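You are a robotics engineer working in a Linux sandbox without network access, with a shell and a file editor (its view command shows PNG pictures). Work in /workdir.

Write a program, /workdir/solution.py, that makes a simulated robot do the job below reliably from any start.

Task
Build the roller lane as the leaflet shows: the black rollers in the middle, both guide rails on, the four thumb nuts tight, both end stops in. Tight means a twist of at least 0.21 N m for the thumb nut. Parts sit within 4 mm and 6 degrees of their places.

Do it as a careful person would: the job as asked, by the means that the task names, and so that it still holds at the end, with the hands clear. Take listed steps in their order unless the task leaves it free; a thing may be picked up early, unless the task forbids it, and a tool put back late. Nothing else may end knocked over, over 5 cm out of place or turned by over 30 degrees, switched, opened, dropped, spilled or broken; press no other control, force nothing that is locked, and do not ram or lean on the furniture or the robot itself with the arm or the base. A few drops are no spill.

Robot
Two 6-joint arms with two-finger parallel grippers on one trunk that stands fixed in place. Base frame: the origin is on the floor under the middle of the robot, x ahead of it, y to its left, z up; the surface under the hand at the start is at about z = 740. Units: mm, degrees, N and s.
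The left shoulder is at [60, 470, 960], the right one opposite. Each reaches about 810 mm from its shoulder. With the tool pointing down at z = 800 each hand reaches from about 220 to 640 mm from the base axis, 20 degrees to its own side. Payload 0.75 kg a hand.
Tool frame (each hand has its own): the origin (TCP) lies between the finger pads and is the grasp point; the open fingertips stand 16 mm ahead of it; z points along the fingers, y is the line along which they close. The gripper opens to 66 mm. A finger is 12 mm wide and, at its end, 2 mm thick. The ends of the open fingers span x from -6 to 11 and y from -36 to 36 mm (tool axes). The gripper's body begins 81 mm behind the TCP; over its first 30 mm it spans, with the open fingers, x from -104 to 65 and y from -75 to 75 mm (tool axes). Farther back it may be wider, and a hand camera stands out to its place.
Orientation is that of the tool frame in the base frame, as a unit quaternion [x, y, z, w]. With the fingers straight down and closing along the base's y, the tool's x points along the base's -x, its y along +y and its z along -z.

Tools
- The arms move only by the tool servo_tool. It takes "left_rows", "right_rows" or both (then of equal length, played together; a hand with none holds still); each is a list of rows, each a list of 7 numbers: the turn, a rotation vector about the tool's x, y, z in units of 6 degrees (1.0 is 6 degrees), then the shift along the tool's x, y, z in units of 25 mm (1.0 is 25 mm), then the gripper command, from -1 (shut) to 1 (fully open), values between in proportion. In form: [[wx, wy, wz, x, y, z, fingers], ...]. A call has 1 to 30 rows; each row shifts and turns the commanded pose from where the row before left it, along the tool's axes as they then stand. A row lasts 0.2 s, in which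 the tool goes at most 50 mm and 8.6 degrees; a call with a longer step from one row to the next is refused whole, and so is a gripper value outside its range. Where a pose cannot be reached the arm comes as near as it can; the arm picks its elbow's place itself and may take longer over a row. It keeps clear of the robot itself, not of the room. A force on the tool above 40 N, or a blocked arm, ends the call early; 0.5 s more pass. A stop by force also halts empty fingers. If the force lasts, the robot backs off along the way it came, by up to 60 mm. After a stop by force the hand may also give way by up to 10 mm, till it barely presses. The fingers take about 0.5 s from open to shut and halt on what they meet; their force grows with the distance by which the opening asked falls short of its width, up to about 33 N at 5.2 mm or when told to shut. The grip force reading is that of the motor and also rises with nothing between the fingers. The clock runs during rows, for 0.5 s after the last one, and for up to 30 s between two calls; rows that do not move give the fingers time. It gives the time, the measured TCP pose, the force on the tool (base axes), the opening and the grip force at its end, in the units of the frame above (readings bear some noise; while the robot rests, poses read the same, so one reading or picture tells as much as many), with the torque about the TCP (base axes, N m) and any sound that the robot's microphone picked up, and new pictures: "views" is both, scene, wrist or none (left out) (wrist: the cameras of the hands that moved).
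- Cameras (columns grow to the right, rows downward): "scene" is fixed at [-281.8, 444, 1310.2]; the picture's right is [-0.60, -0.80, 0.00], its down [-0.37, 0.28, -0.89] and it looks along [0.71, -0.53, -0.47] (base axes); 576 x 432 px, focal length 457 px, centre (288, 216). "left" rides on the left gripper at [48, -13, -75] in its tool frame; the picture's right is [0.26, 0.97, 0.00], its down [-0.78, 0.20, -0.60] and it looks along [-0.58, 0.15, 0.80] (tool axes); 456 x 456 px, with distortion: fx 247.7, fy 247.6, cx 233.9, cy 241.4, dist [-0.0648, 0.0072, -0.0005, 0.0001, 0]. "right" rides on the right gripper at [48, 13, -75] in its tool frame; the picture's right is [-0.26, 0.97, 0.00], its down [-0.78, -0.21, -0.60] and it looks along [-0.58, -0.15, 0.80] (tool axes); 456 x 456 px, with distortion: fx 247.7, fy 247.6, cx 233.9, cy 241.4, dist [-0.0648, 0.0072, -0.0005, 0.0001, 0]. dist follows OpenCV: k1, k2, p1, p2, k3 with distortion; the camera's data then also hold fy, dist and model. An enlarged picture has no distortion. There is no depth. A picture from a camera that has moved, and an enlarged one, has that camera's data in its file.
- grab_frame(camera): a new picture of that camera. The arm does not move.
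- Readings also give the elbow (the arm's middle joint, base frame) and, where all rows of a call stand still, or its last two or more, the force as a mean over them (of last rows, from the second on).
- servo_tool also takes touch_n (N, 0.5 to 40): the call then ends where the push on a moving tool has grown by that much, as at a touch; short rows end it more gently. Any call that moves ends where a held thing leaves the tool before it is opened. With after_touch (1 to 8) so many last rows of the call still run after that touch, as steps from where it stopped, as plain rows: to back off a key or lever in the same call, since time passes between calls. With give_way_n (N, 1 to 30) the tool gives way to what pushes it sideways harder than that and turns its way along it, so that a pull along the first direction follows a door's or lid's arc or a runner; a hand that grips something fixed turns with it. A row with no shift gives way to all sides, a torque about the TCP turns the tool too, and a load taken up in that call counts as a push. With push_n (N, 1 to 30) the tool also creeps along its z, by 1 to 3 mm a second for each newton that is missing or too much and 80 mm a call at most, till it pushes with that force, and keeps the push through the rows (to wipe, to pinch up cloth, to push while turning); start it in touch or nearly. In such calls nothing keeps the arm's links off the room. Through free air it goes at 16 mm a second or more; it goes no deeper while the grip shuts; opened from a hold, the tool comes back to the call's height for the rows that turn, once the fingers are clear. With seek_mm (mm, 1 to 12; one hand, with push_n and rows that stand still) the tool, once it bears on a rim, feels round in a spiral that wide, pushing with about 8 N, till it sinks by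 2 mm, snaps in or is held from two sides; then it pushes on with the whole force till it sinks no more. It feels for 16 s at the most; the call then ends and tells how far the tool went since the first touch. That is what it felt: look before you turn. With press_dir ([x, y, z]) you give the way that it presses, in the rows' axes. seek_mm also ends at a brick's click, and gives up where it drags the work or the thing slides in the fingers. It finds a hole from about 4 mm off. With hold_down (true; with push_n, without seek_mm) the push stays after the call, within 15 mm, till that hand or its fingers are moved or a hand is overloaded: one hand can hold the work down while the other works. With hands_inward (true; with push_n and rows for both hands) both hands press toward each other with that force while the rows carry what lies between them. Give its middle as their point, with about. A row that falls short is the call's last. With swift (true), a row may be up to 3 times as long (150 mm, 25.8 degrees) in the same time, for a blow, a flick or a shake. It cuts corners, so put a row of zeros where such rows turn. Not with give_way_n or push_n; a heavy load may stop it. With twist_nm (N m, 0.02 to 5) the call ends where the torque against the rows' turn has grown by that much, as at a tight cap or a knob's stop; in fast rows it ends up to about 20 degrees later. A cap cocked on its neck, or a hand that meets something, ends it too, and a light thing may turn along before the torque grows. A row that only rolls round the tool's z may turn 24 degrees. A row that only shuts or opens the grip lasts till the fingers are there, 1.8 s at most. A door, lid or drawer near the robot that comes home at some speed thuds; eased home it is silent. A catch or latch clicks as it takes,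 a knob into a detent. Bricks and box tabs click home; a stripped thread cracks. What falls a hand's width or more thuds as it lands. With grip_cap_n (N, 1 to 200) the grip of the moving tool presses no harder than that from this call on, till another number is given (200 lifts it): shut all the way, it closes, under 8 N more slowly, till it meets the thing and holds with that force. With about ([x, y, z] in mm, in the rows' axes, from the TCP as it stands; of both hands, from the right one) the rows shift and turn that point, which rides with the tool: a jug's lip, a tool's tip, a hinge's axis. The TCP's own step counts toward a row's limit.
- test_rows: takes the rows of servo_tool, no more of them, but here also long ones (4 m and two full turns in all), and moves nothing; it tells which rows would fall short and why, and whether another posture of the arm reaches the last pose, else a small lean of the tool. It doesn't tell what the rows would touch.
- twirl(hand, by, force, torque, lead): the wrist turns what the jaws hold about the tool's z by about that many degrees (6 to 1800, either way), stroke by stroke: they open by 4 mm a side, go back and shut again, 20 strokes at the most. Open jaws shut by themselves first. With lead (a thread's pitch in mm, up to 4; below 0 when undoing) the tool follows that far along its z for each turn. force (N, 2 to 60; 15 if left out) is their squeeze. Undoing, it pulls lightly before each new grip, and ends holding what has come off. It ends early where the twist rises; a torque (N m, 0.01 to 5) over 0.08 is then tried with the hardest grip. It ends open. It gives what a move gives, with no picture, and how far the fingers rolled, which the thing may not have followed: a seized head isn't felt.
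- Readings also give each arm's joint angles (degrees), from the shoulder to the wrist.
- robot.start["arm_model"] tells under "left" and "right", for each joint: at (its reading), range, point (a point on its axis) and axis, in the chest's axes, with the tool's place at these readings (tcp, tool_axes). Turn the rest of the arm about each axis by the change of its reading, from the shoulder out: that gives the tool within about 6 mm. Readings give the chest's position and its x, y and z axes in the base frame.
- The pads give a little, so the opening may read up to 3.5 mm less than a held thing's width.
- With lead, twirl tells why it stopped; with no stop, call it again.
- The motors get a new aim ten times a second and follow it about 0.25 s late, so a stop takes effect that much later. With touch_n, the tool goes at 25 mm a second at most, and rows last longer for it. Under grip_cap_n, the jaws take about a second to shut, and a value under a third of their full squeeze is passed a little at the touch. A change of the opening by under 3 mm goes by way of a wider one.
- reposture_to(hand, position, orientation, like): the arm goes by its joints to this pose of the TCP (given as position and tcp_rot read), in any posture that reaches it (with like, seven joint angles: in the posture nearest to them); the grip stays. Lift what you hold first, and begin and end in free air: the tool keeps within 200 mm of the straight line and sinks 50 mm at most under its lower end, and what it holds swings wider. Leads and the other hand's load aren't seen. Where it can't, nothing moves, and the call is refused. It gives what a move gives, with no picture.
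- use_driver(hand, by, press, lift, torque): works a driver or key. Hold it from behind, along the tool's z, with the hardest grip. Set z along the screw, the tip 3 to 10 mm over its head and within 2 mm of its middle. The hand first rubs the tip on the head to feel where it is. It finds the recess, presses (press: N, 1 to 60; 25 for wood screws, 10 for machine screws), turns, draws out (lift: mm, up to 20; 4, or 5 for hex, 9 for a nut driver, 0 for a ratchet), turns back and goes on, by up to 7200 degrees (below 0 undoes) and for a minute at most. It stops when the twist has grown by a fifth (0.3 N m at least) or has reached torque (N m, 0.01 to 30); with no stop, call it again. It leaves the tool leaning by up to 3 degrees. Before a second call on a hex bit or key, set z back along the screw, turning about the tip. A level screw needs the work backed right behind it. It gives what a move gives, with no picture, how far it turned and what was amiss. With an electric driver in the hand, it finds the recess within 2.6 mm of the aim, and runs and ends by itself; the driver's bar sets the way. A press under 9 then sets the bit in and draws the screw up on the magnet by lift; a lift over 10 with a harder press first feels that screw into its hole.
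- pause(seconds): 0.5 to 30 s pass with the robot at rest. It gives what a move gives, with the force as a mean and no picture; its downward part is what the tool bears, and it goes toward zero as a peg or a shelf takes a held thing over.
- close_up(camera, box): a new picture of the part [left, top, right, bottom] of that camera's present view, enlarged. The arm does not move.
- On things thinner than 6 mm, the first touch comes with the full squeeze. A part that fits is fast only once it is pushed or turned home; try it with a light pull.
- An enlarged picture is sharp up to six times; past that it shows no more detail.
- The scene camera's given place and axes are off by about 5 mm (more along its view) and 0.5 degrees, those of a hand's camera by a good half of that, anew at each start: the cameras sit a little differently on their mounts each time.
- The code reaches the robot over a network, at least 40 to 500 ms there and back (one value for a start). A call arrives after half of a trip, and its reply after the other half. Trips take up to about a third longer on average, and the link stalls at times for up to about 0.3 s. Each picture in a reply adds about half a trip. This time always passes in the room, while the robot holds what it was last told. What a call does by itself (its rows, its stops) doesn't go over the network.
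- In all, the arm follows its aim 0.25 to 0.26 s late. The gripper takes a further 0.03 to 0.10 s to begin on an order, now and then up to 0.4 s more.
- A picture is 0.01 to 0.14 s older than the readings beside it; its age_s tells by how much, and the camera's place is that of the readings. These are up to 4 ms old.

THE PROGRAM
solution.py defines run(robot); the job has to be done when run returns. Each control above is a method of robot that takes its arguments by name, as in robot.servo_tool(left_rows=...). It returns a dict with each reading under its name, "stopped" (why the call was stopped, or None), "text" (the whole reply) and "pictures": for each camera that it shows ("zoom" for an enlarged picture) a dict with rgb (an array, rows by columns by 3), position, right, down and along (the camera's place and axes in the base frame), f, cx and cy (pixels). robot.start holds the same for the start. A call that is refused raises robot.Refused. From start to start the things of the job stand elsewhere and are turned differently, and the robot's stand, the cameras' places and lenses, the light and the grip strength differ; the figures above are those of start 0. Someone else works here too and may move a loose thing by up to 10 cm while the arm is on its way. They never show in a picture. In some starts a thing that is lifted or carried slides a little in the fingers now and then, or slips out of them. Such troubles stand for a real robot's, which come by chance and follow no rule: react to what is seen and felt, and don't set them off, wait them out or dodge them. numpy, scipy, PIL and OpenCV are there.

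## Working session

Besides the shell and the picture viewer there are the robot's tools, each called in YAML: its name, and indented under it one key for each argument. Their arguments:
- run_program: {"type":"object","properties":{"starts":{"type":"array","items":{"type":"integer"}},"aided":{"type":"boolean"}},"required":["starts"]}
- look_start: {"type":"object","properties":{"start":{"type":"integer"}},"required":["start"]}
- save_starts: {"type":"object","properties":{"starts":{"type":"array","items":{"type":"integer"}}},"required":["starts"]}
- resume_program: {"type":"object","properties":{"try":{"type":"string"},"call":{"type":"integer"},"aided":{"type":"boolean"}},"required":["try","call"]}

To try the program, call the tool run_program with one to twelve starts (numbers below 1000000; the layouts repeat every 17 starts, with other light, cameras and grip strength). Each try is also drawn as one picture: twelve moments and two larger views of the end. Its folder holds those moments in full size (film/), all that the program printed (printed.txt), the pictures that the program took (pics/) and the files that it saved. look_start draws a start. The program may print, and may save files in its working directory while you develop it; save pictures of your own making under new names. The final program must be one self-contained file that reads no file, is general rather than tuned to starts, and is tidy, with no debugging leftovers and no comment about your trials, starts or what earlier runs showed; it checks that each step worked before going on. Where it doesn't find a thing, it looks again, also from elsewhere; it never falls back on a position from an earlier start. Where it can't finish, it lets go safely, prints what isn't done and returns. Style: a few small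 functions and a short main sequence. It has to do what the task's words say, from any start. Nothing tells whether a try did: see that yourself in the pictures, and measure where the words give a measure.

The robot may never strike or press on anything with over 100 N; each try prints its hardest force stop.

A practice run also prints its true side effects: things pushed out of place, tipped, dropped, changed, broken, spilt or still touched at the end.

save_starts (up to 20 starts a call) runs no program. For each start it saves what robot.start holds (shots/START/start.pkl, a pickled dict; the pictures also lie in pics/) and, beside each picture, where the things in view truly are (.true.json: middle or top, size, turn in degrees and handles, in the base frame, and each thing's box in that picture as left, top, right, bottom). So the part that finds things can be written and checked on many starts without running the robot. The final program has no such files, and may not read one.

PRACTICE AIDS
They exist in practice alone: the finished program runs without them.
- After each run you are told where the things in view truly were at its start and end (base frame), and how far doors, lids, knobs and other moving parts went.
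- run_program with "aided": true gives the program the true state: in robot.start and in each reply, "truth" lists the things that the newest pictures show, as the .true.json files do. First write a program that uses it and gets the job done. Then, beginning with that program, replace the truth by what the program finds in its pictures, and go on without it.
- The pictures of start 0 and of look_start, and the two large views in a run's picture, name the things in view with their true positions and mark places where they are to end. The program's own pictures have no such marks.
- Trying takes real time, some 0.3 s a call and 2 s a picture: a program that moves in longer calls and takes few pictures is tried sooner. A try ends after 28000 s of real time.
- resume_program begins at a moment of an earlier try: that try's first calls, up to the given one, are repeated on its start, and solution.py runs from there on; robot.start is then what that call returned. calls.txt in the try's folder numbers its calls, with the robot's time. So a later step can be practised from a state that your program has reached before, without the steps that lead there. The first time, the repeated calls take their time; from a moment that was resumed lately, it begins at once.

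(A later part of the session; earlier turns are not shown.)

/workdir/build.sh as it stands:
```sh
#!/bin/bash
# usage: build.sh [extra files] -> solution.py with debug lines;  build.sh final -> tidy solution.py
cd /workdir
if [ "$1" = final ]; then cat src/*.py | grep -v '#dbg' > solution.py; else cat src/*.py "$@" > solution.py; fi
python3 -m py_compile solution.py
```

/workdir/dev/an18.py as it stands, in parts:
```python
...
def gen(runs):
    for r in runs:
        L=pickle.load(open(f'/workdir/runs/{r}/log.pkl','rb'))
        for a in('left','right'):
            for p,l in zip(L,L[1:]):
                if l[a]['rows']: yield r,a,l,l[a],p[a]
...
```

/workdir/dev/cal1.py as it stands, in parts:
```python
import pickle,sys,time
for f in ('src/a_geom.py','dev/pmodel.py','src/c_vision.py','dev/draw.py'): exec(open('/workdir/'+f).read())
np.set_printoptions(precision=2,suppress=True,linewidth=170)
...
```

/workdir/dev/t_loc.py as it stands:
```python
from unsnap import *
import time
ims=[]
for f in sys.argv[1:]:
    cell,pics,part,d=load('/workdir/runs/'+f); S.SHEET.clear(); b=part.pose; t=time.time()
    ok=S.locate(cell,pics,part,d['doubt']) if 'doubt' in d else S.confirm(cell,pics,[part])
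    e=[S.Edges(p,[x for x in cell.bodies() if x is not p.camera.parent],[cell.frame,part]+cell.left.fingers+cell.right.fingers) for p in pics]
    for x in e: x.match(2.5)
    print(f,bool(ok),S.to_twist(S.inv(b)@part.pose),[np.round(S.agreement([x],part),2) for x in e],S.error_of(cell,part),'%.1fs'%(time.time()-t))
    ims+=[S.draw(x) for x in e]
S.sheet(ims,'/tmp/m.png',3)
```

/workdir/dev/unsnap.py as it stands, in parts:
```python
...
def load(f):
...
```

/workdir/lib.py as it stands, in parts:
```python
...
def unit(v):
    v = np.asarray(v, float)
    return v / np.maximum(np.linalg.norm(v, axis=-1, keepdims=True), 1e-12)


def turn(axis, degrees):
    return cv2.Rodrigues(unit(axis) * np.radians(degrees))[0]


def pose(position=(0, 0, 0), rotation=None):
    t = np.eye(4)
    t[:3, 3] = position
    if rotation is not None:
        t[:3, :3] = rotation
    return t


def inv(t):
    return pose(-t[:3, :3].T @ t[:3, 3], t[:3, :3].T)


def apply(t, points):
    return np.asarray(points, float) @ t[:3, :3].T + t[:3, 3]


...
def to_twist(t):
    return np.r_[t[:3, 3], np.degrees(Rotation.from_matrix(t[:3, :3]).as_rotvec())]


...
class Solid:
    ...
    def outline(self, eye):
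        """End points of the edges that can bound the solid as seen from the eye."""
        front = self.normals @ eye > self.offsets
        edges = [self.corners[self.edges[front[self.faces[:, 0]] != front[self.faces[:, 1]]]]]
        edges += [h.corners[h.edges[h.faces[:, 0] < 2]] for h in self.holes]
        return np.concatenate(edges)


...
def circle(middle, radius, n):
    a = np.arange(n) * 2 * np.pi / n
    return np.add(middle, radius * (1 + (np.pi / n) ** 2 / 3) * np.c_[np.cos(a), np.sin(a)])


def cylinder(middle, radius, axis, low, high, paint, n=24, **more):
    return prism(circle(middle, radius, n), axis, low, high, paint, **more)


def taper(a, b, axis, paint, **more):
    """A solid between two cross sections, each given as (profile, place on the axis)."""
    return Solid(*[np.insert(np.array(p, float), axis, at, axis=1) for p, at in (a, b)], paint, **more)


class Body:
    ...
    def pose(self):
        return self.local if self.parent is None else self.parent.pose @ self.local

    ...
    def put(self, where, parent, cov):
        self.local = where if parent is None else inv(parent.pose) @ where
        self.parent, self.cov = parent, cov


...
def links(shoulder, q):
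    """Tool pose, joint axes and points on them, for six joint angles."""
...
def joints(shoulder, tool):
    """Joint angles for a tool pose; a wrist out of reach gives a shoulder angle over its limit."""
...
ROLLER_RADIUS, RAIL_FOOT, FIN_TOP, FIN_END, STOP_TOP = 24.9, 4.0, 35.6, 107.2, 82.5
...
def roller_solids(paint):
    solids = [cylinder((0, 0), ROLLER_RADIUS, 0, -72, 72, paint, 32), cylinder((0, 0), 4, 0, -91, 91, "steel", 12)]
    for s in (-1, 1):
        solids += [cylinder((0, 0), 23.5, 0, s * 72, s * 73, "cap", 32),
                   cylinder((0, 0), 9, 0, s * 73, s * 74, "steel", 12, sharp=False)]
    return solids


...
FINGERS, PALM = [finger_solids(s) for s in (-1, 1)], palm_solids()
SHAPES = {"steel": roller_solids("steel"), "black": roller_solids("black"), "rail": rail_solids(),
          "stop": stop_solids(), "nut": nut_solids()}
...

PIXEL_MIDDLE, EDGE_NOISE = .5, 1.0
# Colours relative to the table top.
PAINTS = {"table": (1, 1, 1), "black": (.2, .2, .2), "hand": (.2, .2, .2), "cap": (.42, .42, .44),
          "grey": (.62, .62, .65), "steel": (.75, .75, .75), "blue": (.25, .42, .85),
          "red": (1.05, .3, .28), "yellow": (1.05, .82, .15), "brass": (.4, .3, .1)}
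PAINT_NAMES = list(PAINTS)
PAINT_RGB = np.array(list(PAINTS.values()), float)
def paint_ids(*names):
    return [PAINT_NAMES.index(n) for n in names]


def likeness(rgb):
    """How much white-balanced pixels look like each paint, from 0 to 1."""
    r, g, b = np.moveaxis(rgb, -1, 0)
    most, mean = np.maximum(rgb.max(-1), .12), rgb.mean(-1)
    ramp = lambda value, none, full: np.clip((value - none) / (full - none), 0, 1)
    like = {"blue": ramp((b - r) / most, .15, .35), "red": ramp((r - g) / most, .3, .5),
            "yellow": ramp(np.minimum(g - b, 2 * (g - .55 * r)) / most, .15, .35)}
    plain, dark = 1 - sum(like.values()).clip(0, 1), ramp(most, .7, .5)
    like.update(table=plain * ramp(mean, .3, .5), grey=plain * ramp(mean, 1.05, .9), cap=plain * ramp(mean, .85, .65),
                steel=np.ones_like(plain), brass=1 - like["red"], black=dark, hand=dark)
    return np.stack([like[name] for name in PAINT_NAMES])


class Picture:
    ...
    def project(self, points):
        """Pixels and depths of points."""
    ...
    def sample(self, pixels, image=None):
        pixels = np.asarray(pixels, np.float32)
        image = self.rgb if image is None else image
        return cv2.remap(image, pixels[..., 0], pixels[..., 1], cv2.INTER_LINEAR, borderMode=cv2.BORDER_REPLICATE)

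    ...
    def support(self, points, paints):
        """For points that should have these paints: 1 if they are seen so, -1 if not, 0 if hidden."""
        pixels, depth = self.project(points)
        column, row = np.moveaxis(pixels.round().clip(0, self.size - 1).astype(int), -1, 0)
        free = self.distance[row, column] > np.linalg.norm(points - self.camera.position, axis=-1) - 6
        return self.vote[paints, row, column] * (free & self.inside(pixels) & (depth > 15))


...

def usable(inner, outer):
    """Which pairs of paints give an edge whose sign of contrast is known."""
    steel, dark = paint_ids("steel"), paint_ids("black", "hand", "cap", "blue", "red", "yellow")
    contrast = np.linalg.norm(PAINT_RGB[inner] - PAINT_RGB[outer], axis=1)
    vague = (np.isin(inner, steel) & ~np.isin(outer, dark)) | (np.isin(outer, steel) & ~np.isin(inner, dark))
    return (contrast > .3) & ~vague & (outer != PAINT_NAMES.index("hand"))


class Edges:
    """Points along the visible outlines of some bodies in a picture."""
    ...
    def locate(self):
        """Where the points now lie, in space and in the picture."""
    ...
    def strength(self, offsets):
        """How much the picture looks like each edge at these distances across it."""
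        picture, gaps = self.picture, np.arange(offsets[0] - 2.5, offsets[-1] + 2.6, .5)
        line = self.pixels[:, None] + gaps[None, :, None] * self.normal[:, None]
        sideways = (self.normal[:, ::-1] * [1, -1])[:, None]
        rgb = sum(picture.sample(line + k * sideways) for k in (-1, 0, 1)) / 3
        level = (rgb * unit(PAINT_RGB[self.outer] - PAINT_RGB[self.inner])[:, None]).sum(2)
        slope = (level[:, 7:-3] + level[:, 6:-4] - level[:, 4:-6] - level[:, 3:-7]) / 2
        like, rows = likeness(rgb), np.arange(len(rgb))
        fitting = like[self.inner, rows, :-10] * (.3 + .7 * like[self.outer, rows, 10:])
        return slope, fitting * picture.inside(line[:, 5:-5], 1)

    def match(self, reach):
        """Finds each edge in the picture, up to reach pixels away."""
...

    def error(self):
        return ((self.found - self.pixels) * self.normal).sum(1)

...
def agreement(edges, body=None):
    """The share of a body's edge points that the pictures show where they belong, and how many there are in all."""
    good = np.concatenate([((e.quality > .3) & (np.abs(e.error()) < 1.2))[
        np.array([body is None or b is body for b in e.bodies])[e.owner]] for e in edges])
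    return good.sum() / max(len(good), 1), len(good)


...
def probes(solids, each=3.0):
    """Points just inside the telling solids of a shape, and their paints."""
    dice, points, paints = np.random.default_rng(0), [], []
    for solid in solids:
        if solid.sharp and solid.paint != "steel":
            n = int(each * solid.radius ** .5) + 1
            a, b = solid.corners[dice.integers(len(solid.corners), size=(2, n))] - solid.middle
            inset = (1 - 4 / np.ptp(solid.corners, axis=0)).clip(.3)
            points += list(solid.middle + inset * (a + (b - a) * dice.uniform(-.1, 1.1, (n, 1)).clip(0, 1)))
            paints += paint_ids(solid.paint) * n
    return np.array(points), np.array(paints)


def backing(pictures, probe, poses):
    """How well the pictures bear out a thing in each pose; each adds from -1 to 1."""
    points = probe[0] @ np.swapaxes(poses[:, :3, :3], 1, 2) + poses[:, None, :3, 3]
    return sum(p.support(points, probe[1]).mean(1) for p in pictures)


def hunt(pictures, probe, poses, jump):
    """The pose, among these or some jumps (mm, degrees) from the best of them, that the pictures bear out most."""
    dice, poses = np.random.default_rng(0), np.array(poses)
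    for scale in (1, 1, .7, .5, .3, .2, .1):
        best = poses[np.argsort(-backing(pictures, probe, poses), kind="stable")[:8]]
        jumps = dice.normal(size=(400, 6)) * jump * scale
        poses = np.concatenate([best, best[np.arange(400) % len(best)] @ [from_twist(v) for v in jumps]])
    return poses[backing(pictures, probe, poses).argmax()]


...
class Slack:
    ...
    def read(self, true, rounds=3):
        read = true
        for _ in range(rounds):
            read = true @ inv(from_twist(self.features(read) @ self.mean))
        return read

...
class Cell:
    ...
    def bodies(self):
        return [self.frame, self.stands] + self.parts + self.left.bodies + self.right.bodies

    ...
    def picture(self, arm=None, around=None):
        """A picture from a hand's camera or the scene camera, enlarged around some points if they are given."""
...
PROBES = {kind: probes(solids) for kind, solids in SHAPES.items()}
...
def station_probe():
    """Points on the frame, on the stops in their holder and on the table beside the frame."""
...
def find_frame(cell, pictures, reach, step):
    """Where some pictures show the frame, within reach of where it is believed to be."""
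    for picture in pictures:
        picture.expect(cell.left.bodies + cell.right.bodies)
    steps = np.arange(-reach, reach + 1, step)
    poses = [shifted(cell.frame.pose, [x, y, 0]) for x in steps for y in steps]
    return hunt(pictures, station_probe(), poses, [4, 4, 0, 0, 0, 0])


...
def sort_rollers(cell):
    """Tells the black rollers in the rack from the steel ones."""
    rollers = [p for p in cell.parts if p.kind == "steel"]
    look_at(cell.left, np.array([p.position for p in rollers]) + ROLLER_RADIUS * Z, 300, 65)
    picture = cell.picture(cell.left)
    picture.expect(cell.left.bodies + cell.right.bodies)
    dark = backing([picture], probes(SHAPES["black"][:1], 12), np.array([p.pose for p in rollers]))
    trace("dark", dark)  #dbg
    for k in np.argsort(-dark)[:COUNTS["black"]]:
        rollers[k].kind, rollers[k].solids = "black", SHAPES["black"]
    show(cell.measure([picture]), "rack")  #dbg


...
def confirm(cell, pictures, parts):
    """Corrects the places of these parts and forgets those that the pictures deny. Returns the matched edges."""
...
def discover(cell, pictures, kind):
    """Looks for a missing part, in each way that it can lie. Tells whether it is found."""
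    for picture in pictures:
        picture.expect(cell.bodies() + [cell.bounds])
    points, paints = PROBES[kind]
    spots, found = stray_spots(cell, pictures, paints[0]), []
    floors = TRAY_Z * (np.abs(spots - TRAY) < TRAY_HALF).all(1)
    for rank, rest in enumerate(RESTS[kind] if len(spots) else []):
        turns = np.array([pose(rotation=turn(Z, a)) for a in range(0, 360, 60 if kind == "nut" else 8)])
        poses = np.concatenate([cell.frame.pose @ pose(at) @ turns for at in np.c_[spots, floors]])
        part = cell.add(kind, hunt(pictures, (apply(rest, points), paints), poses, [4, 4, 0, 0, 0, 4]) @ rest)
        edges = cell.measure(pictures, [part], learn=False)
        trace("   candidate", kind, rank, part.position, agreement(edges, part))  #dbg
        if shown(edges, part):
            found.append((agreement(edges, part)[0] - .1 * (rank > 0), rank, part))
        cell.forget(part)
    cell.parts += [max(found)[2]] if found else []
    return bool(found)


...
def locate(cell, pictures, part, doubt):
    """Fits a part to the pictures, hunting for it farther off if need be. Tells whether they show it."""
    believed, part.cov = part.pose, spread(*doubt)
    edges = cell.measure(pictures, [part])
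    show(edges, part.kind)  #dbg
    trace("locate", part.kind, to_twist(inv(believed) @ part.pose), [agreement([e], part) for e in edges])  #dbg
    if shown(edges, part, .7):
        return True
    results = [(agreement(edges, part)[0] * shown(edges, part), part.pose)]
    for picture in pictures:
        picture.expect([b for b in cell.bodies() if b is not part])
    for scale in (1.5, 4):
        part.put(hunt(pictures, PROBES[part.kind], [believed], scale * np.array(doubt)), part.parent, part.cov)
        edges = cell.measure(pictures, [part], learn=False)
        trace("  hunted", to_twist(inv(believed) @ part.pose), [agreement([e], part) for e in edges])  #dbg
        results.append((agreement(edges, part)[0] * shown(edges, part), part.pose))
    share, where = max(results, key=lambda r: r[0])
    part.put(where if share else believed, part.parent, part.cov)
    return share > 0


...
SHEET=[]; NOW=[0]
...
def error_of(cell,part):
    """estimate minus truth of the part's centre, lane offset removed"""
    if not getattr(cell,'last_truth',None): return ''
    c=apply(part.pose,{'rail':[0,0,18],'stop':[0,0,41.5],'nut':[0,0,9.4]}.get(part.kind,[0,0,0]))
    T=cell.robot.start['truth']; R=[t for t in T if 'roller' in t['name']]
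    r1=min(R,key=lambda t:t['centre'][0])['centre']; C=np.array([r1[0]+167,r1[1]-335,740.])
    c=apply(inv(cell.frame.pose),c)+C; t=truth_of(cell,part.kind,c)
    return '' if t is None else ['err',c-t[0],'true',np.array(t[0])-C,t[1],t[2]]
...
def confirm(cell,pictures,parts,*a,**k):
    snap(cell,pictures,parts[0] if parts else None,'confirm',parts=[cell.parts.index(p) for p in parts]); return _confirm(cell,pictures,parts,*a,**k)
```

View /tmp/m.png

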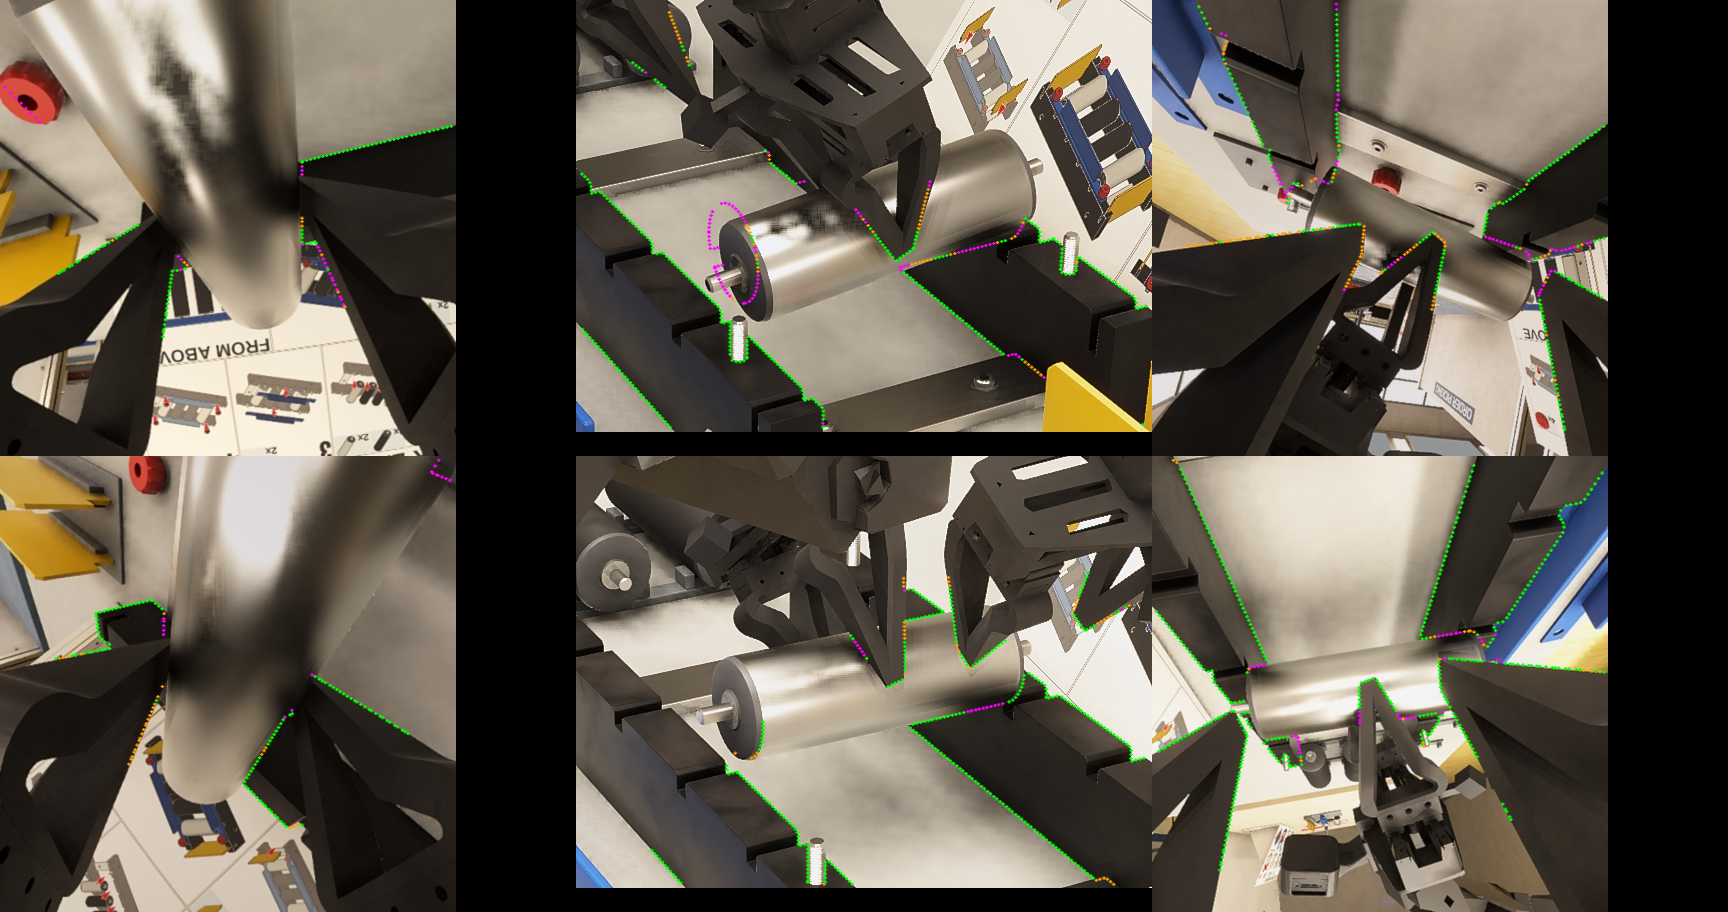

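```bash
cd /workdir && python3 - <<'E'
def sub(p,a,b):
    s=open(p).read(); assert s.count(a)==1,(p,a,s.count(a)); open(p,'w').write(s.replace(a,b))
m='src/b_model.py'; v='src/c_vision.py'; g='src/g_find.py'
sub(m,"""    solids = [cylinder((0, 0), ROLLER_RADIUS, 0, -72, 72, paint, 32), cylinder((0, 0), 4, 0, -91, 91, "steel", 12)]
    for s in (-1, 1):
        solids += [cylinder((0, 0), 23.5, 0, s * 72, s * 73, "cap", 32),
""","""    solids = [cylinder((0, 0), ROLLER_RADIUS, 0, -70.3, 70.3, paint, 32), cylinder((0, 0), 4, 0, -91, 91, "mirror", 12)]
    for s in (-1, 1):
        solids += [taper((circle((0, 0), ROLLER_RADIUS, 32), s * 70.3), (circle((0, 0), 23, 32), s * 72.6), 0, paint),
                   cylinder((0, 0), 23, 0, s * 72.6, s * 73, "cap", 32),
""")
sub(m,'"steel": roller_solids("steel")','"steel": roller_solids("mirror")')
sub(v,'''"steel": (.75, .75, .75), "blue": (.25, .42, .85),
          "red"''','''"steel": (.75, .75, .75), "mirror": (.7, .7, .7), "blue": (.25, .42, .85),
          "red"''')
sub(v,'steel=np.ones_like(plain), brass','steel=np.ones_like(plain), mirror=np.ones_like(plain), brass')
sub(v,'''def usable(inner, outer):
    """Which pairs of paints give an edge whose sign of contrast is known."""
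    steel, dark = paint_ids("steel"), paint_ids("black", "hand", "cap", "blue", "red", "yellow")
    contrast = np.linalg.norm(PAINT_RGB[inner] - PAINT_RGB[outer], axis=1)
    vague = (np.isin(inner, steel) & ~np.isin(outer, dark)) | (np.isin(outer, steel) & ~np.isin(inner, dark))
    return (contrast > .3) & ~vague & (outer != PAINT_NAMES.index("hand"))
''','''def vague(inner, outer):
    """Which pairs of paints give an edge whose sign of contrast is not known."""
    shiny, dark = paint_ids("steel", "mirror"), paint_ids("black", "hand", "cap", "blue", "red", "yellow")
    return (np.isin(inner, shiny) & ~np.isin(outer, dark)) | (np.isin(outer, shiny) & ~np.isin(inner, dark))


def usable(inner, outer):
    """Which pairs of paints give an edge that is worth looking for."""
    clear = (np.linalg.norm(PAINT_RGB[inner] - PAINT_RGB[outer], axis=1) > .3) & ~vague(inner, outer)
    return (clear | np.isin(inner, paint_ids("mirror"))) & (outer != PAINT_NAMES.index("hand"))
''')
sub(v,'''        level = (rgb * unit(PAINT_RGB[self.outer] - PAINT_RGB[self.inner])[:, None]).sum(2)
        slope = (level[:, 7:-3] + level[:, 6:-4] - level[:, 4:-6] - level[:, 3:-7]) / 2
''','''        either = vague(self.inner, self.outer)[:, None]
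        level = (rgb * unit(np.where(either, 1, PAINT_RGB[self.outer] - PAINT_RGB[self.inner]))[:, None]).sum(2)
        slope = (level[:, 7:-3] + level[:, 6:-4] - level[:, 4:-6] - level[:, 3:-7]) / 2
        broad = (level[:, 10:] + level[:, 4:-6] - level[:, 6:-4] - level[:, :-10]) / 3
        slope = np.where(either, SHARP(slope, broad), slope)
''')
sub(v,'PIXEL_MIDDLE, EDGE_NOISE = .5, 1.0','PIXEL_MIDDLE, EDGE_NOISE = .5, 1.0\nSHARP = lambda s, b: 1.5 * np.abs(s)')
sub(v,'solid.sharp and solid.paint != "steel"','solid.sharp and solid.paint not in ("steel", "mirror")')
sub(v,'''    def error(self):''','''    def of(self, body):
        """Which of the points belong to a body; for None, all."""
        return np.array([body is None or b is body for b in self.bodies])[self.owner]

    def error(self):''')
sub(v,'''    good = np.concatenate([((e.quality > .3) & (np.abs(e.error()) < 1.2))[
        np.array([body is None or b is body for b in e.bodies])[e.owner]] for e in edges])
''','''    good = np.concatenate([((e.quality > .3) & (np.abs(e.error()) < 1.2))[e.of(body)] for e in edges])
''')
sub(v,'''def backing(pictures, probe, poses):
    """How well the pictures bear out a thing in each pose; each adds from -1 to 1."""
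    points = probe[0] @ np.swapaxes(poses[:, :3, :3], 1, 2) + poses[:, None, :3, 3]
    return sum(p.support(points, probe[1]).mean(1) for p in pictures)


def hunt(pictures, probe, poses, jump):
    """The pose, among these or some jumps (mm, degrees) from the best of them, that the pictures bear out most."""
    dice, poses = np.random.default_rng(0), np.array(poses)
    for scale in (1, 1, .7, .5, .3, .2, .1):
        best = poses[np.argsort(-backing(pictures, probe, poses), kind="stable")[:8]]
''','''def in_poses(points, poses):
    return points @ np.swapaxes(poses[:, :3, :3], 1, 2) + poses[:, None, :3, 3]


def by_colour(pictures, points, paints):
    """A judge of a thing's poses by the colours at some points on it; each picture adds from -1 to 1."""
    return lambda poses: sum(p.support(in_poses(points, poses), paints).mean(1) for p in pictures)


def by_outline(edges, body, half=1.2):
    """A judge of a body's poses, near its present one, by how sharply the pictures change across its outline."""
    def judge(poses):
        total = np.zeros(len(poses))
        for e in (e for e in edges if e.of(body).any()):
            mine, grey = e.of(body), e.picture.rgb.mean(2)
            pixels = e.picture.project(in_poses(e.local[mine], poses))[0]
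            across = e.normal[mine] * np.maximum(half * e.rate[mine, None], 1.5)
            steps = np.abs(np.diff([e.picture.sample(pixels + k * across, grey) for k in (-3, -1, 1, 3)], axis=0))
            total += (steps[1] - np.minimum(steps[0], steps[2])).clip(0, .12).sum(1)
        return total
    return judge


def hunt(judge, poses, jump):
    """The pose, among these or some jumps (mm, degrees) from the best of them, that a judge likes best."""
    dice, poses = np.random.default_rng(0), np.array(poses)
    for scale in (1, 1, .7, .5, .3, .2, .1):
        best = poses[np.argsort(-judge(poses), kind="stable")[:8]]
''')
sub(v,'return poses[backing(pictures, probe, poses).argmax()]','return poses[judge(poses).argmax()]')
sub(g,'hunt(pictures, station_probe(), poses,','hunt(by_colour(pictures, *station_probe()), poses,')
sub(g,'backing([picture], probes(SHAPES["black"][:1], 12), np.array([p.pose for p in rollers]))','by_colour([picture], *probes(SHAPES["black"][:1], 12))(np.array([p.pose for p in rollers]))')
sub(g,'hunt(pictures, (apply(rest, points), paints), poses,','hunt(by_colour(pictures, apply(rest, points), paints), poses,')
sub(g,'''    for scale in (1.5, 4):
        part.put(hunt(pictures, PROBES[part.kind], [believed], scale * np.array(doubt)), part.parent, part.cov)
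''','''    judge = by_outline(edges, part) if part.kind == "steel" else by_colour(pictures, *PROBES[part.kind])
    for scale in (1, 2, 4):
        part.put(hunt(judge, [believed], scale * np.array(doubt)), part.parent, part.cov)
''')
E
./build.sh dev/tools.py && cp solution.py lib.py && cd dev && python3 t_loc.py 018_start8/snap_0102_locate.pkl 018_start8/snap_0047_locate.pkl
```

```text
018_start8/snap_0102_locate.pkl True [ 5.67 -0.   -2.83 -4.77 -7.37 -1.36] [array([  0.94, 189.  ]), array([  0.84, 230.  ]), array([  0.62, 116.  ])] ['err', array([ 0.08,  0.63, -0.07]), 'true', array([   4., -114.,   89.]), -90.0, 97] 16.5s
018_start8/snap_0047_locate.pkl True [-0.11  1.23 -0.16 -0.46  0.01  0.16] [array([  0.64, 182.  ]), array([  0.82, 116.  ]), array([  0.8, 112. ])] ['err', array([ 0.07, -1.34,  0.62]), 'true', array([ -1., -33.,  86.]), -91.0, 89] 3.2s
```

View /tmp/m.png

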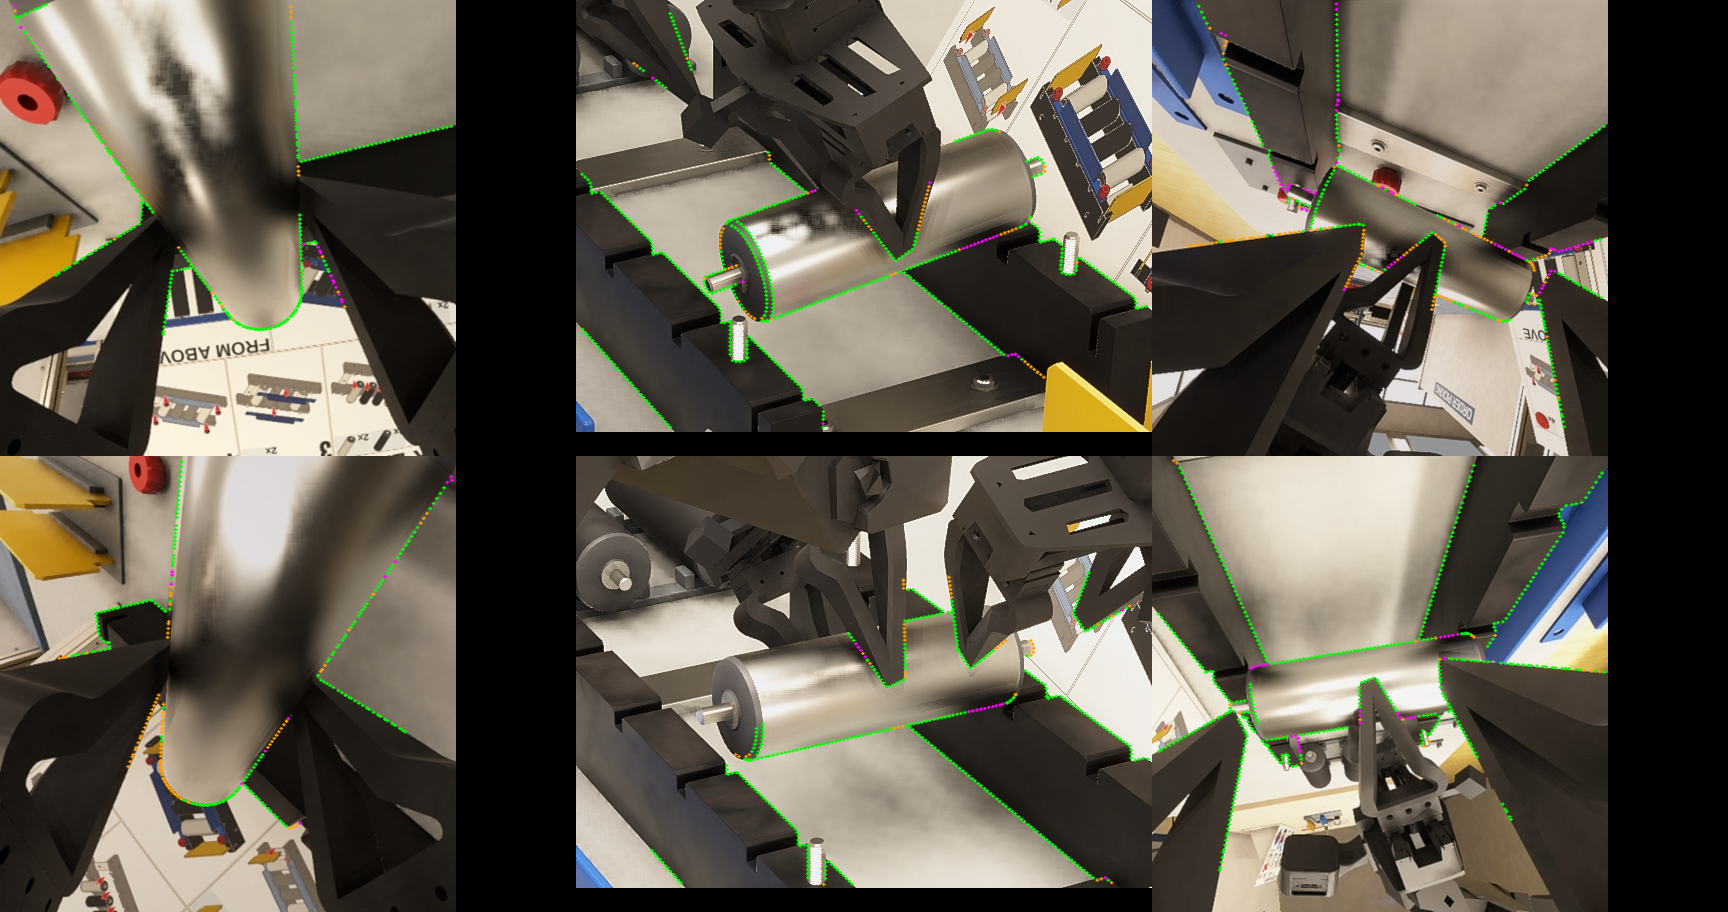

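```bash
cd /workdir && cat > dev/ed.py <<'E'
import os
def sub(p,a,b):
    p='/workdir/src/'+[f for f in sorted(os.listdir('/workdir/src')) if f.startswith(p)][0]
    s=open(p).read(); assert s.count(a)==1,(p,a,s.count(a)); open(p,'w').write(s.replace(a,b))
E
cd dev && python3 - <<'E'
from ed import sub
sub('c_','''        broad = (level[:, 10:] + level[:, 4:-6] - level[:, 6:-4] - level[:, :-10]) / 3
        slope = np.where(either, SHARP(slope, broad), slope)
''','''        slope = np.where(either, 1.5 * np.abs(slope), slope)
''')
sub('c_','\nSHARP = lambda s, b: 1.5 * np.abs(s)','')
E
cd .. && ./build.sh dev/tools.py && cp solution.py lib.py && cd dev && cat > t_all.py <<'E'
from unsnap import *
import time,glob
kinds=sys.argv[1].split(',')
for f in sorted(sum((glob.glob('/workdir/runs/'+g) for g in sys.argv[2:]),[])):
    cell,pics,part,d=load(f)
    if part is None or part.kind not in kinds or ('parts' in d and len(pics)>1): continue
    S.SHEET.clear(); b=part.pose; t=time.time()
    ok=S.locate(cell,pics,part,d['doubt']) if 'doubt' in d else (S.confirm(cell,pics,[part]) and part in cell.parts)
    e=[S.Edges(p,[x for x in cell.bodies() if x is not p.camera.parent],[part]) for p in pics]
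    for x in e: x.match(2.5)
    er=S.error_of(cell,part)
    print(f[14:].replace('_start','s').replace('/snap','')[:-8],part.kind,'held' if part.parent in (cell.left.tool,cell.right.tool) else '    ',int(bool(ok)),S.to_twist(S.inv(b)@part.pose).round(1),'%.2f/%d'%S.agreement(e,part),er[1] if er else '','%.0fs'%(time.time()-t),flush=True)
E
(python3 t_all.py steel '018_start0/snap*' '018_start8/snap*' > /tmp/a.txt &  python3 t_all.py steel '018_start12/snap*' '018_start13/snap*' '019_start0/snap*' > /tmp/b.txt; wait); cat /tmp/a.txt /tmp/b.txt
```

```text
018s0_0020_con steel      1 [ 0.1  0.  -0.3 -0.  -0.1  0.1] 0.79/170 [-0.01  0.06 -0.26] 2s
018s0_0024_con steel      1 [-0.  -0.2  0.  -0.  -0.1 -0.1] 0.75/183 [ 0.02 -0.    0.04] 1s
018s0_0034_lo steel held 1 [-0.8  0.7 -4.1  0.2  0.1  0.3] 0.77/461 [ 0.29 -0.44  0.  ] 5s
018s0_0068_lo steel      1 [-1.5  0.6  0.6  1.2 -0.1  0. ] 0.84/415 [-0.5   0.12  1.22] 5s
018s0_0072_con steel      1 [-2.4  0.6 -0.   0.1 -0.3 -0.1] 0.67/163 [ 2.13 -0.89  0.95] 2s
018s0_0076_con steel      1 [ 0.  -0.1  0.2 -0.3 -0.2  0.2] 0.78/187 [-0.48 -0.69  0.96] 1s
018s0_0088_lo steel held 1 [-0.2 -0.8 -0.9  0.3  5.1 -0.1] 0.83/484 [ 0.36 -0.17 -0.48] 3s
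018s0_0118_lo steel      1 [ 1.7  0.3  0.1  0.  -0.2  0. ] 0.79/451 [0.3  0.21 0.56] 4s
018s8_0024_con steel      1 [ 0.6 -0.4  0.3 -0.  -0.2 -0.2] 0.77/138 [0.43 0.64 0.28] 0s
018s8_0027_con steel      1 [ 1.7  1.4  0.1 -0.   0.   0.2] 0.80/188 [-1.21  1.69  0.11] 1s
018s8_0040_lo steel held 1 [ 0.1  1.9 -0.1 -0.1 -0.   0.2] 0.84/428 [ 0.27 -0.8   0.09] 3s
018s8_0047_lo steel held 1 [-0.1  1.2 -0.2 -0.5  0.   0.2] 0.75/415 [ 0.07 -1.34  0.62] 3s
018s8_0084_lo steel      1 [-1.1 -0.1  0.3  0.4 -0.1  0. ] 0.82/450 [-0.05 -0.38  0.84] 3s
018s8_0087_con steel      1 [ 0.6  0.3 -0.1  0.  -0.5  0.2] 0.94/143 [0.16 0.01 0.64] 1s
018s8_0090_con steel      1 [ 0.5  0.5  0.1  0.  -0.4 -0.2] 0.95/173 [-0.99  0.38  0.72] 1s
018s8_0102_lo steel held 1 [ 5.7 -0.  -2.8 -4.8 -7.4 -1.4] 0.84/530 [ 0.08  0.63 -0.07] 14s
018s8_0109_lo steel held 1 [ 5.4 -0.1 -3.1  5.1 -7.4 -0.7] 0.84/541 [0.11 0.47 0.23] 15s
018s8_0115_lo steel held 1 [ 5.6 -0.1 -3.  -0.6 -7.4 -1. ] 0.85/555 [ 0.42 -0.19 -0.01] 13s
018s8_0122_lo steel held 1 [ 5.4  0.1 -3.   5.7 -7.4 -0.6] 0.82/539 [ 0.52  0.2  -0.55] 13s
018s8_0129_lo steel held 1 [ 5.6  0.  -3.2  1.8 -7.4 -0.9] 0.83/544 [ 0.52  0.47 -0.13] 13s
018s8_0136_lo steel held 1 [ 5.6  0.2 -3.1 -3.2 -7.3 -1.1] 0.82/542 [ 0.58 -0.34  0.36] 13s
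018s8_0143_lo steel held 1 [ 5.7  0.  -4.3  2.1 -7.4 -0.5] 0.81/537 [ 0.69 -0.24  0.49] 14s
018s12_0043_con steel      1 [-0.   0.2 -0.4  0.   0.4  0. ] 0.81/169 [-0.21 -0.01 -0.39] 1s
018s12_0046_con steel      1 [ 0.1 -0.7 -0.3 -0.  -0.2 -0.2] 0.74/192 [-0.1   0.1  -0.17] 2s
018s12_0055_lo steel held 1 [-1.1 -1.5  1.3  0.3  0.5 -0.1] 0.79/524 [ 0.11 -0.64  0.5 ] 6s
018s12_0085_lo steel      1 [-0.1 -0.4  0.4 -0.7 -0.2 -0. ] 0.84/478 [0.09 0.09 0.63] 4s
018s12_0176_con steel      1 [ 0.8 -0.4  0.2 -0.  -0.5 -0.3] 0.82/165 [0.41 0.8  0.21] 0s
018s12_0179_con steel      1 [ 1.9  0.2  0.2  0.2 -0.1  0.1] 0.80/201 [0.13 1.9  0.25] 0s
018s12_0192_lo steel held 1 [ 0.8 -0.3 -0.1 -0.  -0.1  0.1] 0.85/500 [ 0.1  -0.14 -0.28] 4s
018s12_0219_lo steel      1 [ 1.8 -0.6  0.1  0.7 -0.1  0.2] 0.85/447 [ 0.81 -0.13  0.6 ] 4s
018s13_0066_con steel      1 [ 1.7 -0.3 -0.9  0.2 -0.1 -0. ] 0.96/140 [ 0.25  1.7  -0.93] 0s
018s13_0069_con steel      1 [ 0.4  0.1 -1.  -0.1 -0.5  0. ] 0.97/173 [ 0.2   0.38 -0.98] 0s
018s13_0078_lo steel held 1 [ 0.1  0.8 -2.2  0.2  0.   0.1] 0.85/490 [0.29 0.4  0.35] 3s
018s13_0117_lo steel held 1 [ 0.3  0.1 -0.3  0.2 -0.3 -0. ] 0.82/475 [-0.43  0.57  0.64] 3s
018s13_0156_lo steel      1 [-2.   0.3  0.3 -0.7  0.  -0. ] 0.85/440 [-0.03 -0.09  0.61] 3s
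018s13_0159_con steel      1 [-0.1 -0.2  0.6 -0.   0.4 -0.4] 0.98/134 [-0.37 -0.27  1.22] 1s
018s13_0165_con steel      1 [ 2.5  0.6 -0.3  0.   0.4  0.2] 0.90/250 [ 0.42 -0.01  0.45] 1s
018s13_0186_lo steel held 1 [ 6.6  0.3 -5.  -3.9 -2.1 -0.3] 0.69/614 [ 0.42  0.37 -0.01] 16s
018s13_0193_lo steel held 1 [ 6.1  0.1 -5.1 -4.1 -1.9 -0.5] 0.68/641 [-0.39  0.11 -0.48] 18s
018s13_0200_lo steel held 1 [ 6.1  0.2 -5.2  5.9 -1.9 -0.5] 0.69/601 [-0.26 -0.14  0.04] 15s
019s0_0077_con steel      1 [ 2.1 -0.2 -0.8 -0.1  0.  -0. ] 0.88/128  0s
```

```bash
cd /workdir/dev && cat > an19c.py <<'E'
from an18 import *
rows=[]
for n in (0,8,12,4):
    B=pickle.load(open(f'/workdir/runs/019_start{n}/band.pkl','rb')); st=pickle.load(open(f'/workdir/shots/{n}/start.pkl','rb'))
    for k in range(0,len(B),4):
        b=B[k:k+4]; a=b[0]['arm']
        if n==8 and b[0]['held']: continue
        R0=S.pose(st[a+'_position'],S.Rotation.from_quat(st[a+'_tcp_rot']).as_matrix()); D=R0@S.inv(S.pose(R0[:3,3],np.diag([-1.,1,-1])))
        for conv in (0,1):
            d=np.array([S.joints(x['shoulder'],D@x['C'] if conv else x['C'])-x['qi'] for x in b]); q=np.mean([x['qi'] for x in b],0)
            T,ax,p=S.links(b[0]['shoulder'],q); out=(np.array([p[2],p[3],T[:3,3]])-p[0])@S.turn(S.Z,q[0])[:,0]
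            G=9.81e-3*out@[1.55,1.85,.4]; L=9.81e-3*.38*out[2]*bool(b[0]['held'])
            if G+L<19: rows.append((conv,G,L,*d.mean(0),*(d[1::2].mean(0)-d[::2].mean(0))/2))
rows=np.array(rows)
for conv in (0,1):
    r=rows[rows[:,0]==conv]; A=np.c_[np.ones(len(r)),r[:,1:3]]
    for j in range(12):
        k=np.linalg.lstsq(A,r[:,3+j],rcond=None)[0]
        if j<6 or conv: print(conv,'mid' if j<6 else 'half',j%6,np.round(k,3),'mean %.2f res %.2f'%(r[:,3+j].mean(),np.std(r[:,3+j]-A@k)))
for held in (None,'rail','nut','black'):
    v=[(e['F'][2],(e['c']-p['c'])[1]>0) for r,a,l,e,p in gen(['018_start12']) if e['held']==held and not l['stopped'] and abs((e['qi']-p['qi'])[1])>.15 and (e['c']-p['c'])[1]*(e['qi']-p['qi'])[1]>0]
    v=np.array(v); print(held,[ (len(v[v[:,1]==s]),np.median(v[v[:,1]==s,0])) for s in (0,1)])
E
python3 an19c.py; grep -n -A60 "MOVE.*nut" ../runs/018_start12/trace.txt | tail -42 | grep -v down | cut -c1-210
```

```text
0 mid 0 [-0.01 -0.    0.06] mean -0.01 res 0.10
0 mid 1 [ 1.11 -0.14 -0.36] mean -0.94 res 0.18
0 mid 2 [-0.08  0.04  0.03] mean 0.46 res 0.40
0 mid 3 [ 0.1  -0.01  0.03] mean 0.01 res 0.21
0 mid 4 [-0.86 -0.01 -0.1 ] mean -1.01 res 0.24
0 mid 5 [ 0.01 -0.   -0.  ] mean 0.01 res 0.21
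1 mid 0 [ 0.   -0.    0.05] mean -0.00 res 0.13
1 mid 1 [ 0.9  -0.11 -0.37] mean -0.72 res 0.14
1 mid 2 [-0.57  0.05  0.06] mean 0.13 res 0.27
1 mid 3 [ 0.16 -0.01 -0.04] mean -0.04 res 0.45
1 mid 4 [ 0.39 -0.04 -0.1 ] mean -0.26 res 0.16
1 mid 5 [ 0.02 -0.    0.09] mean 0.02 res 0.28
1 half 0 [ 0.21 -0.    0.01] mean 0.16 res 0.06
1 half 1 [0.59 0.04 0.06] mean 1.21 res 0.10
1 half 2 [ 0.48 -0.    0.02] mean 0.43 res 0.15
1 half 3 [ 0.17 -0.    0.02] mean 0.16 res 0.10
1 half 4 [ 0.33 -0.01 -0.01] mean 0.24 res 0.09
1 half 5 [ 0.17  0.   -0.01] mean 0.18 res 0.14
None [(25, np.float64(0.0)), (45, np.float64(2.3))]
rail [(2, np.float64(-7.15)), (22, np.float64(1.1))]
nut [(13, np.float64(-0.5)), (8, np.float64(1.1))]
black [(3, np.float64(-9.1)), (21, np.float64(-1.4))]
279-  hunted [ 4.77 -2.84 -2.89 -0.56 -6.38 14.93] [[0.10 60] [0.36 33] [0.14 63]]
280-TROUBLE the nut is not seen in the fingers call 345
281:MOVE right nut [ 535.14 -163.43  833.93] -> far right thumb nut [  90. -150.   64.] cost 0.00 grip -0.02 13.25 tilt 0.00 call 345
282-travel left 23 0.00 [ 1.13 -2.13  0.34 -1.74 -0.24  1.86]
283-travel right 3 0.00 [-0.17  0.28  0.21 -0.09 -0.8  -0.18]
284-travel left 23 0.00 [ 0.22 -1.56  0.75  0.24  0.16 -0.51]
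285-locate nut [ 1.47  0.18  0.64  0.05 -1.45  0.  ] [[0.63 51] [0.33 24] [0.19 58]]
286-  hunted [ 3.26 -0.61 -0.7   0.33 -2.86  3.05] [[0.58 59] [0.30 30] [0.10 63]]
287-  hunted [  4.51  -0.25  -0.56  -2.25 -14.4    9.5 ] [[0.61 57] [0.52 33] [0.41 61]]
288-TROUBLE the nut is not seen in the fingers call 351
289:MOVE right nut [ 534.79 -163.55  832.49] -> far right thumb nut [  90. -150.   64.] cost 0.00 grip -0.12 13.21 tilt 0.00 call 351
290-travel left 23 0.00 [ 1.13 -2.13  0.44 -2.03 -0.54  1.66]
291-travel right 3 0.00 [-0.17  0.46  0.22 -0.   -0.81 -0.18]
292-travel left 23 0.00 [ 0.12 -1.54  0.73  0.35 -0.03 -0.52]
293-locate nut [ 1.3   0.09  0.67  0.12 -0.87  0.04] [[0.70 46] [0.24 25] [0.19 57]]
294-  hunted [  4.56   0.77  -0.8    5.61 -13.52   0.63] [[0.63 60] [0.47 34] [0.38 60]]
295-  hunted [  4.39   1.72  -0.42   9.56 -12.97   0.98] [[0.86 58] [0.75 24] [0.29 55]]
296-in hand [err [-0.37 -0.35 -0.17] true [  94. -150.  100.] -133.00 20]
297-TROUBLE the nut has slid in the fingers call 357
298:MOVE right nut [ 538.97 -161.86  830.81] -> table [-165. -100.    0.] cost 0.00 grip 1.05 0.20 tilt 0.00 call 357
299-travel left 23 0.00 [ 1.13 -2.15  0.18 -1.92 -0.1   1.56]
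300-travel right 28 0.00 [-0.09 -0.04  0.58 -1.99 -1.22  1.27]
301-travel left 53 0.00 [-1.76 -3.86  1.12  2.42  2.37  0.7 ]
302-locate nut [ 1.28  0.06 -0.19  0.27  0.59  0.06] [[0.81 58] [0.12 51] [0.00 43]]
303-  hunted [  5.13   0.11  -0.84  -1.08 -18.39  -1.27] [[0.73 63] [0.22 46] [0.00 54]]
304-  hunted [  7.97  -0.7    1.32 -12.56 -33.02  16.84] [[0.80 71] [0.13 30] [0.00 53]]
305-TROUBLE the nut is not seen in the fingers call 364
306:MOVE right nut [ 282.37 -115.41  759.  ] -> table [-165. -100.    0.] cost 0.00 grip 1.57 0.27 tilt 0.00 call 364
307-travel left 68 0.00 [-75.68  13.16  16.42  30.27 -29.35 -98.75]
308-travel right 3 0.00 [-0.    0.34  0.69 -2.29 -1.42  1.63]
309-travel left 53 0.00 [  0.04  10.74 -40.39  -4.16  32.77  30.  ]
310-locate nut [ 1.7   0.22 -0.11  0.29  0.1   0.09] [[0.75 59] [0.14 51] [0.00 22]]
311-  hunted [  6.69  -0.18  -0.95  -2.53 -22.91   0.64] [[0.65 66] [0.16 45] [0.00 30]]
312-  hunted [  9.63   1.17  -2.03  10.26 -31.07   3.7 ] [[0.52 60] [0.14 37] [0.00 32]]
313-TROUBLE the nut is not seen in the fingers call 373
314:MOVE right nut [ 282.28 -116.05  756.75] -> table [-165. -100.    0.] cost 0.00 grip 1.85 0.27 tilt 0.00 call 375
315-TROUBLE no free way for the left arm call 375
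316:MOVE right nut [ 282.35 -116.39  756.14] -> table [-165. -100.    0.] cost 0.00 grip 1.85 0.27 tilt 0.00 call 381
317-TROUBLE no free way for the left arm call 381
318:MOVE right nut [ 282.34 -116.79  755.63] -> table [-165. -100.    0.] cost 0.00 grip 1.85 0.27 tilt 0.00 call 387
319-TROUBLE no free way for the left arm call 387
320-END calls 387 cpu 190.61
```

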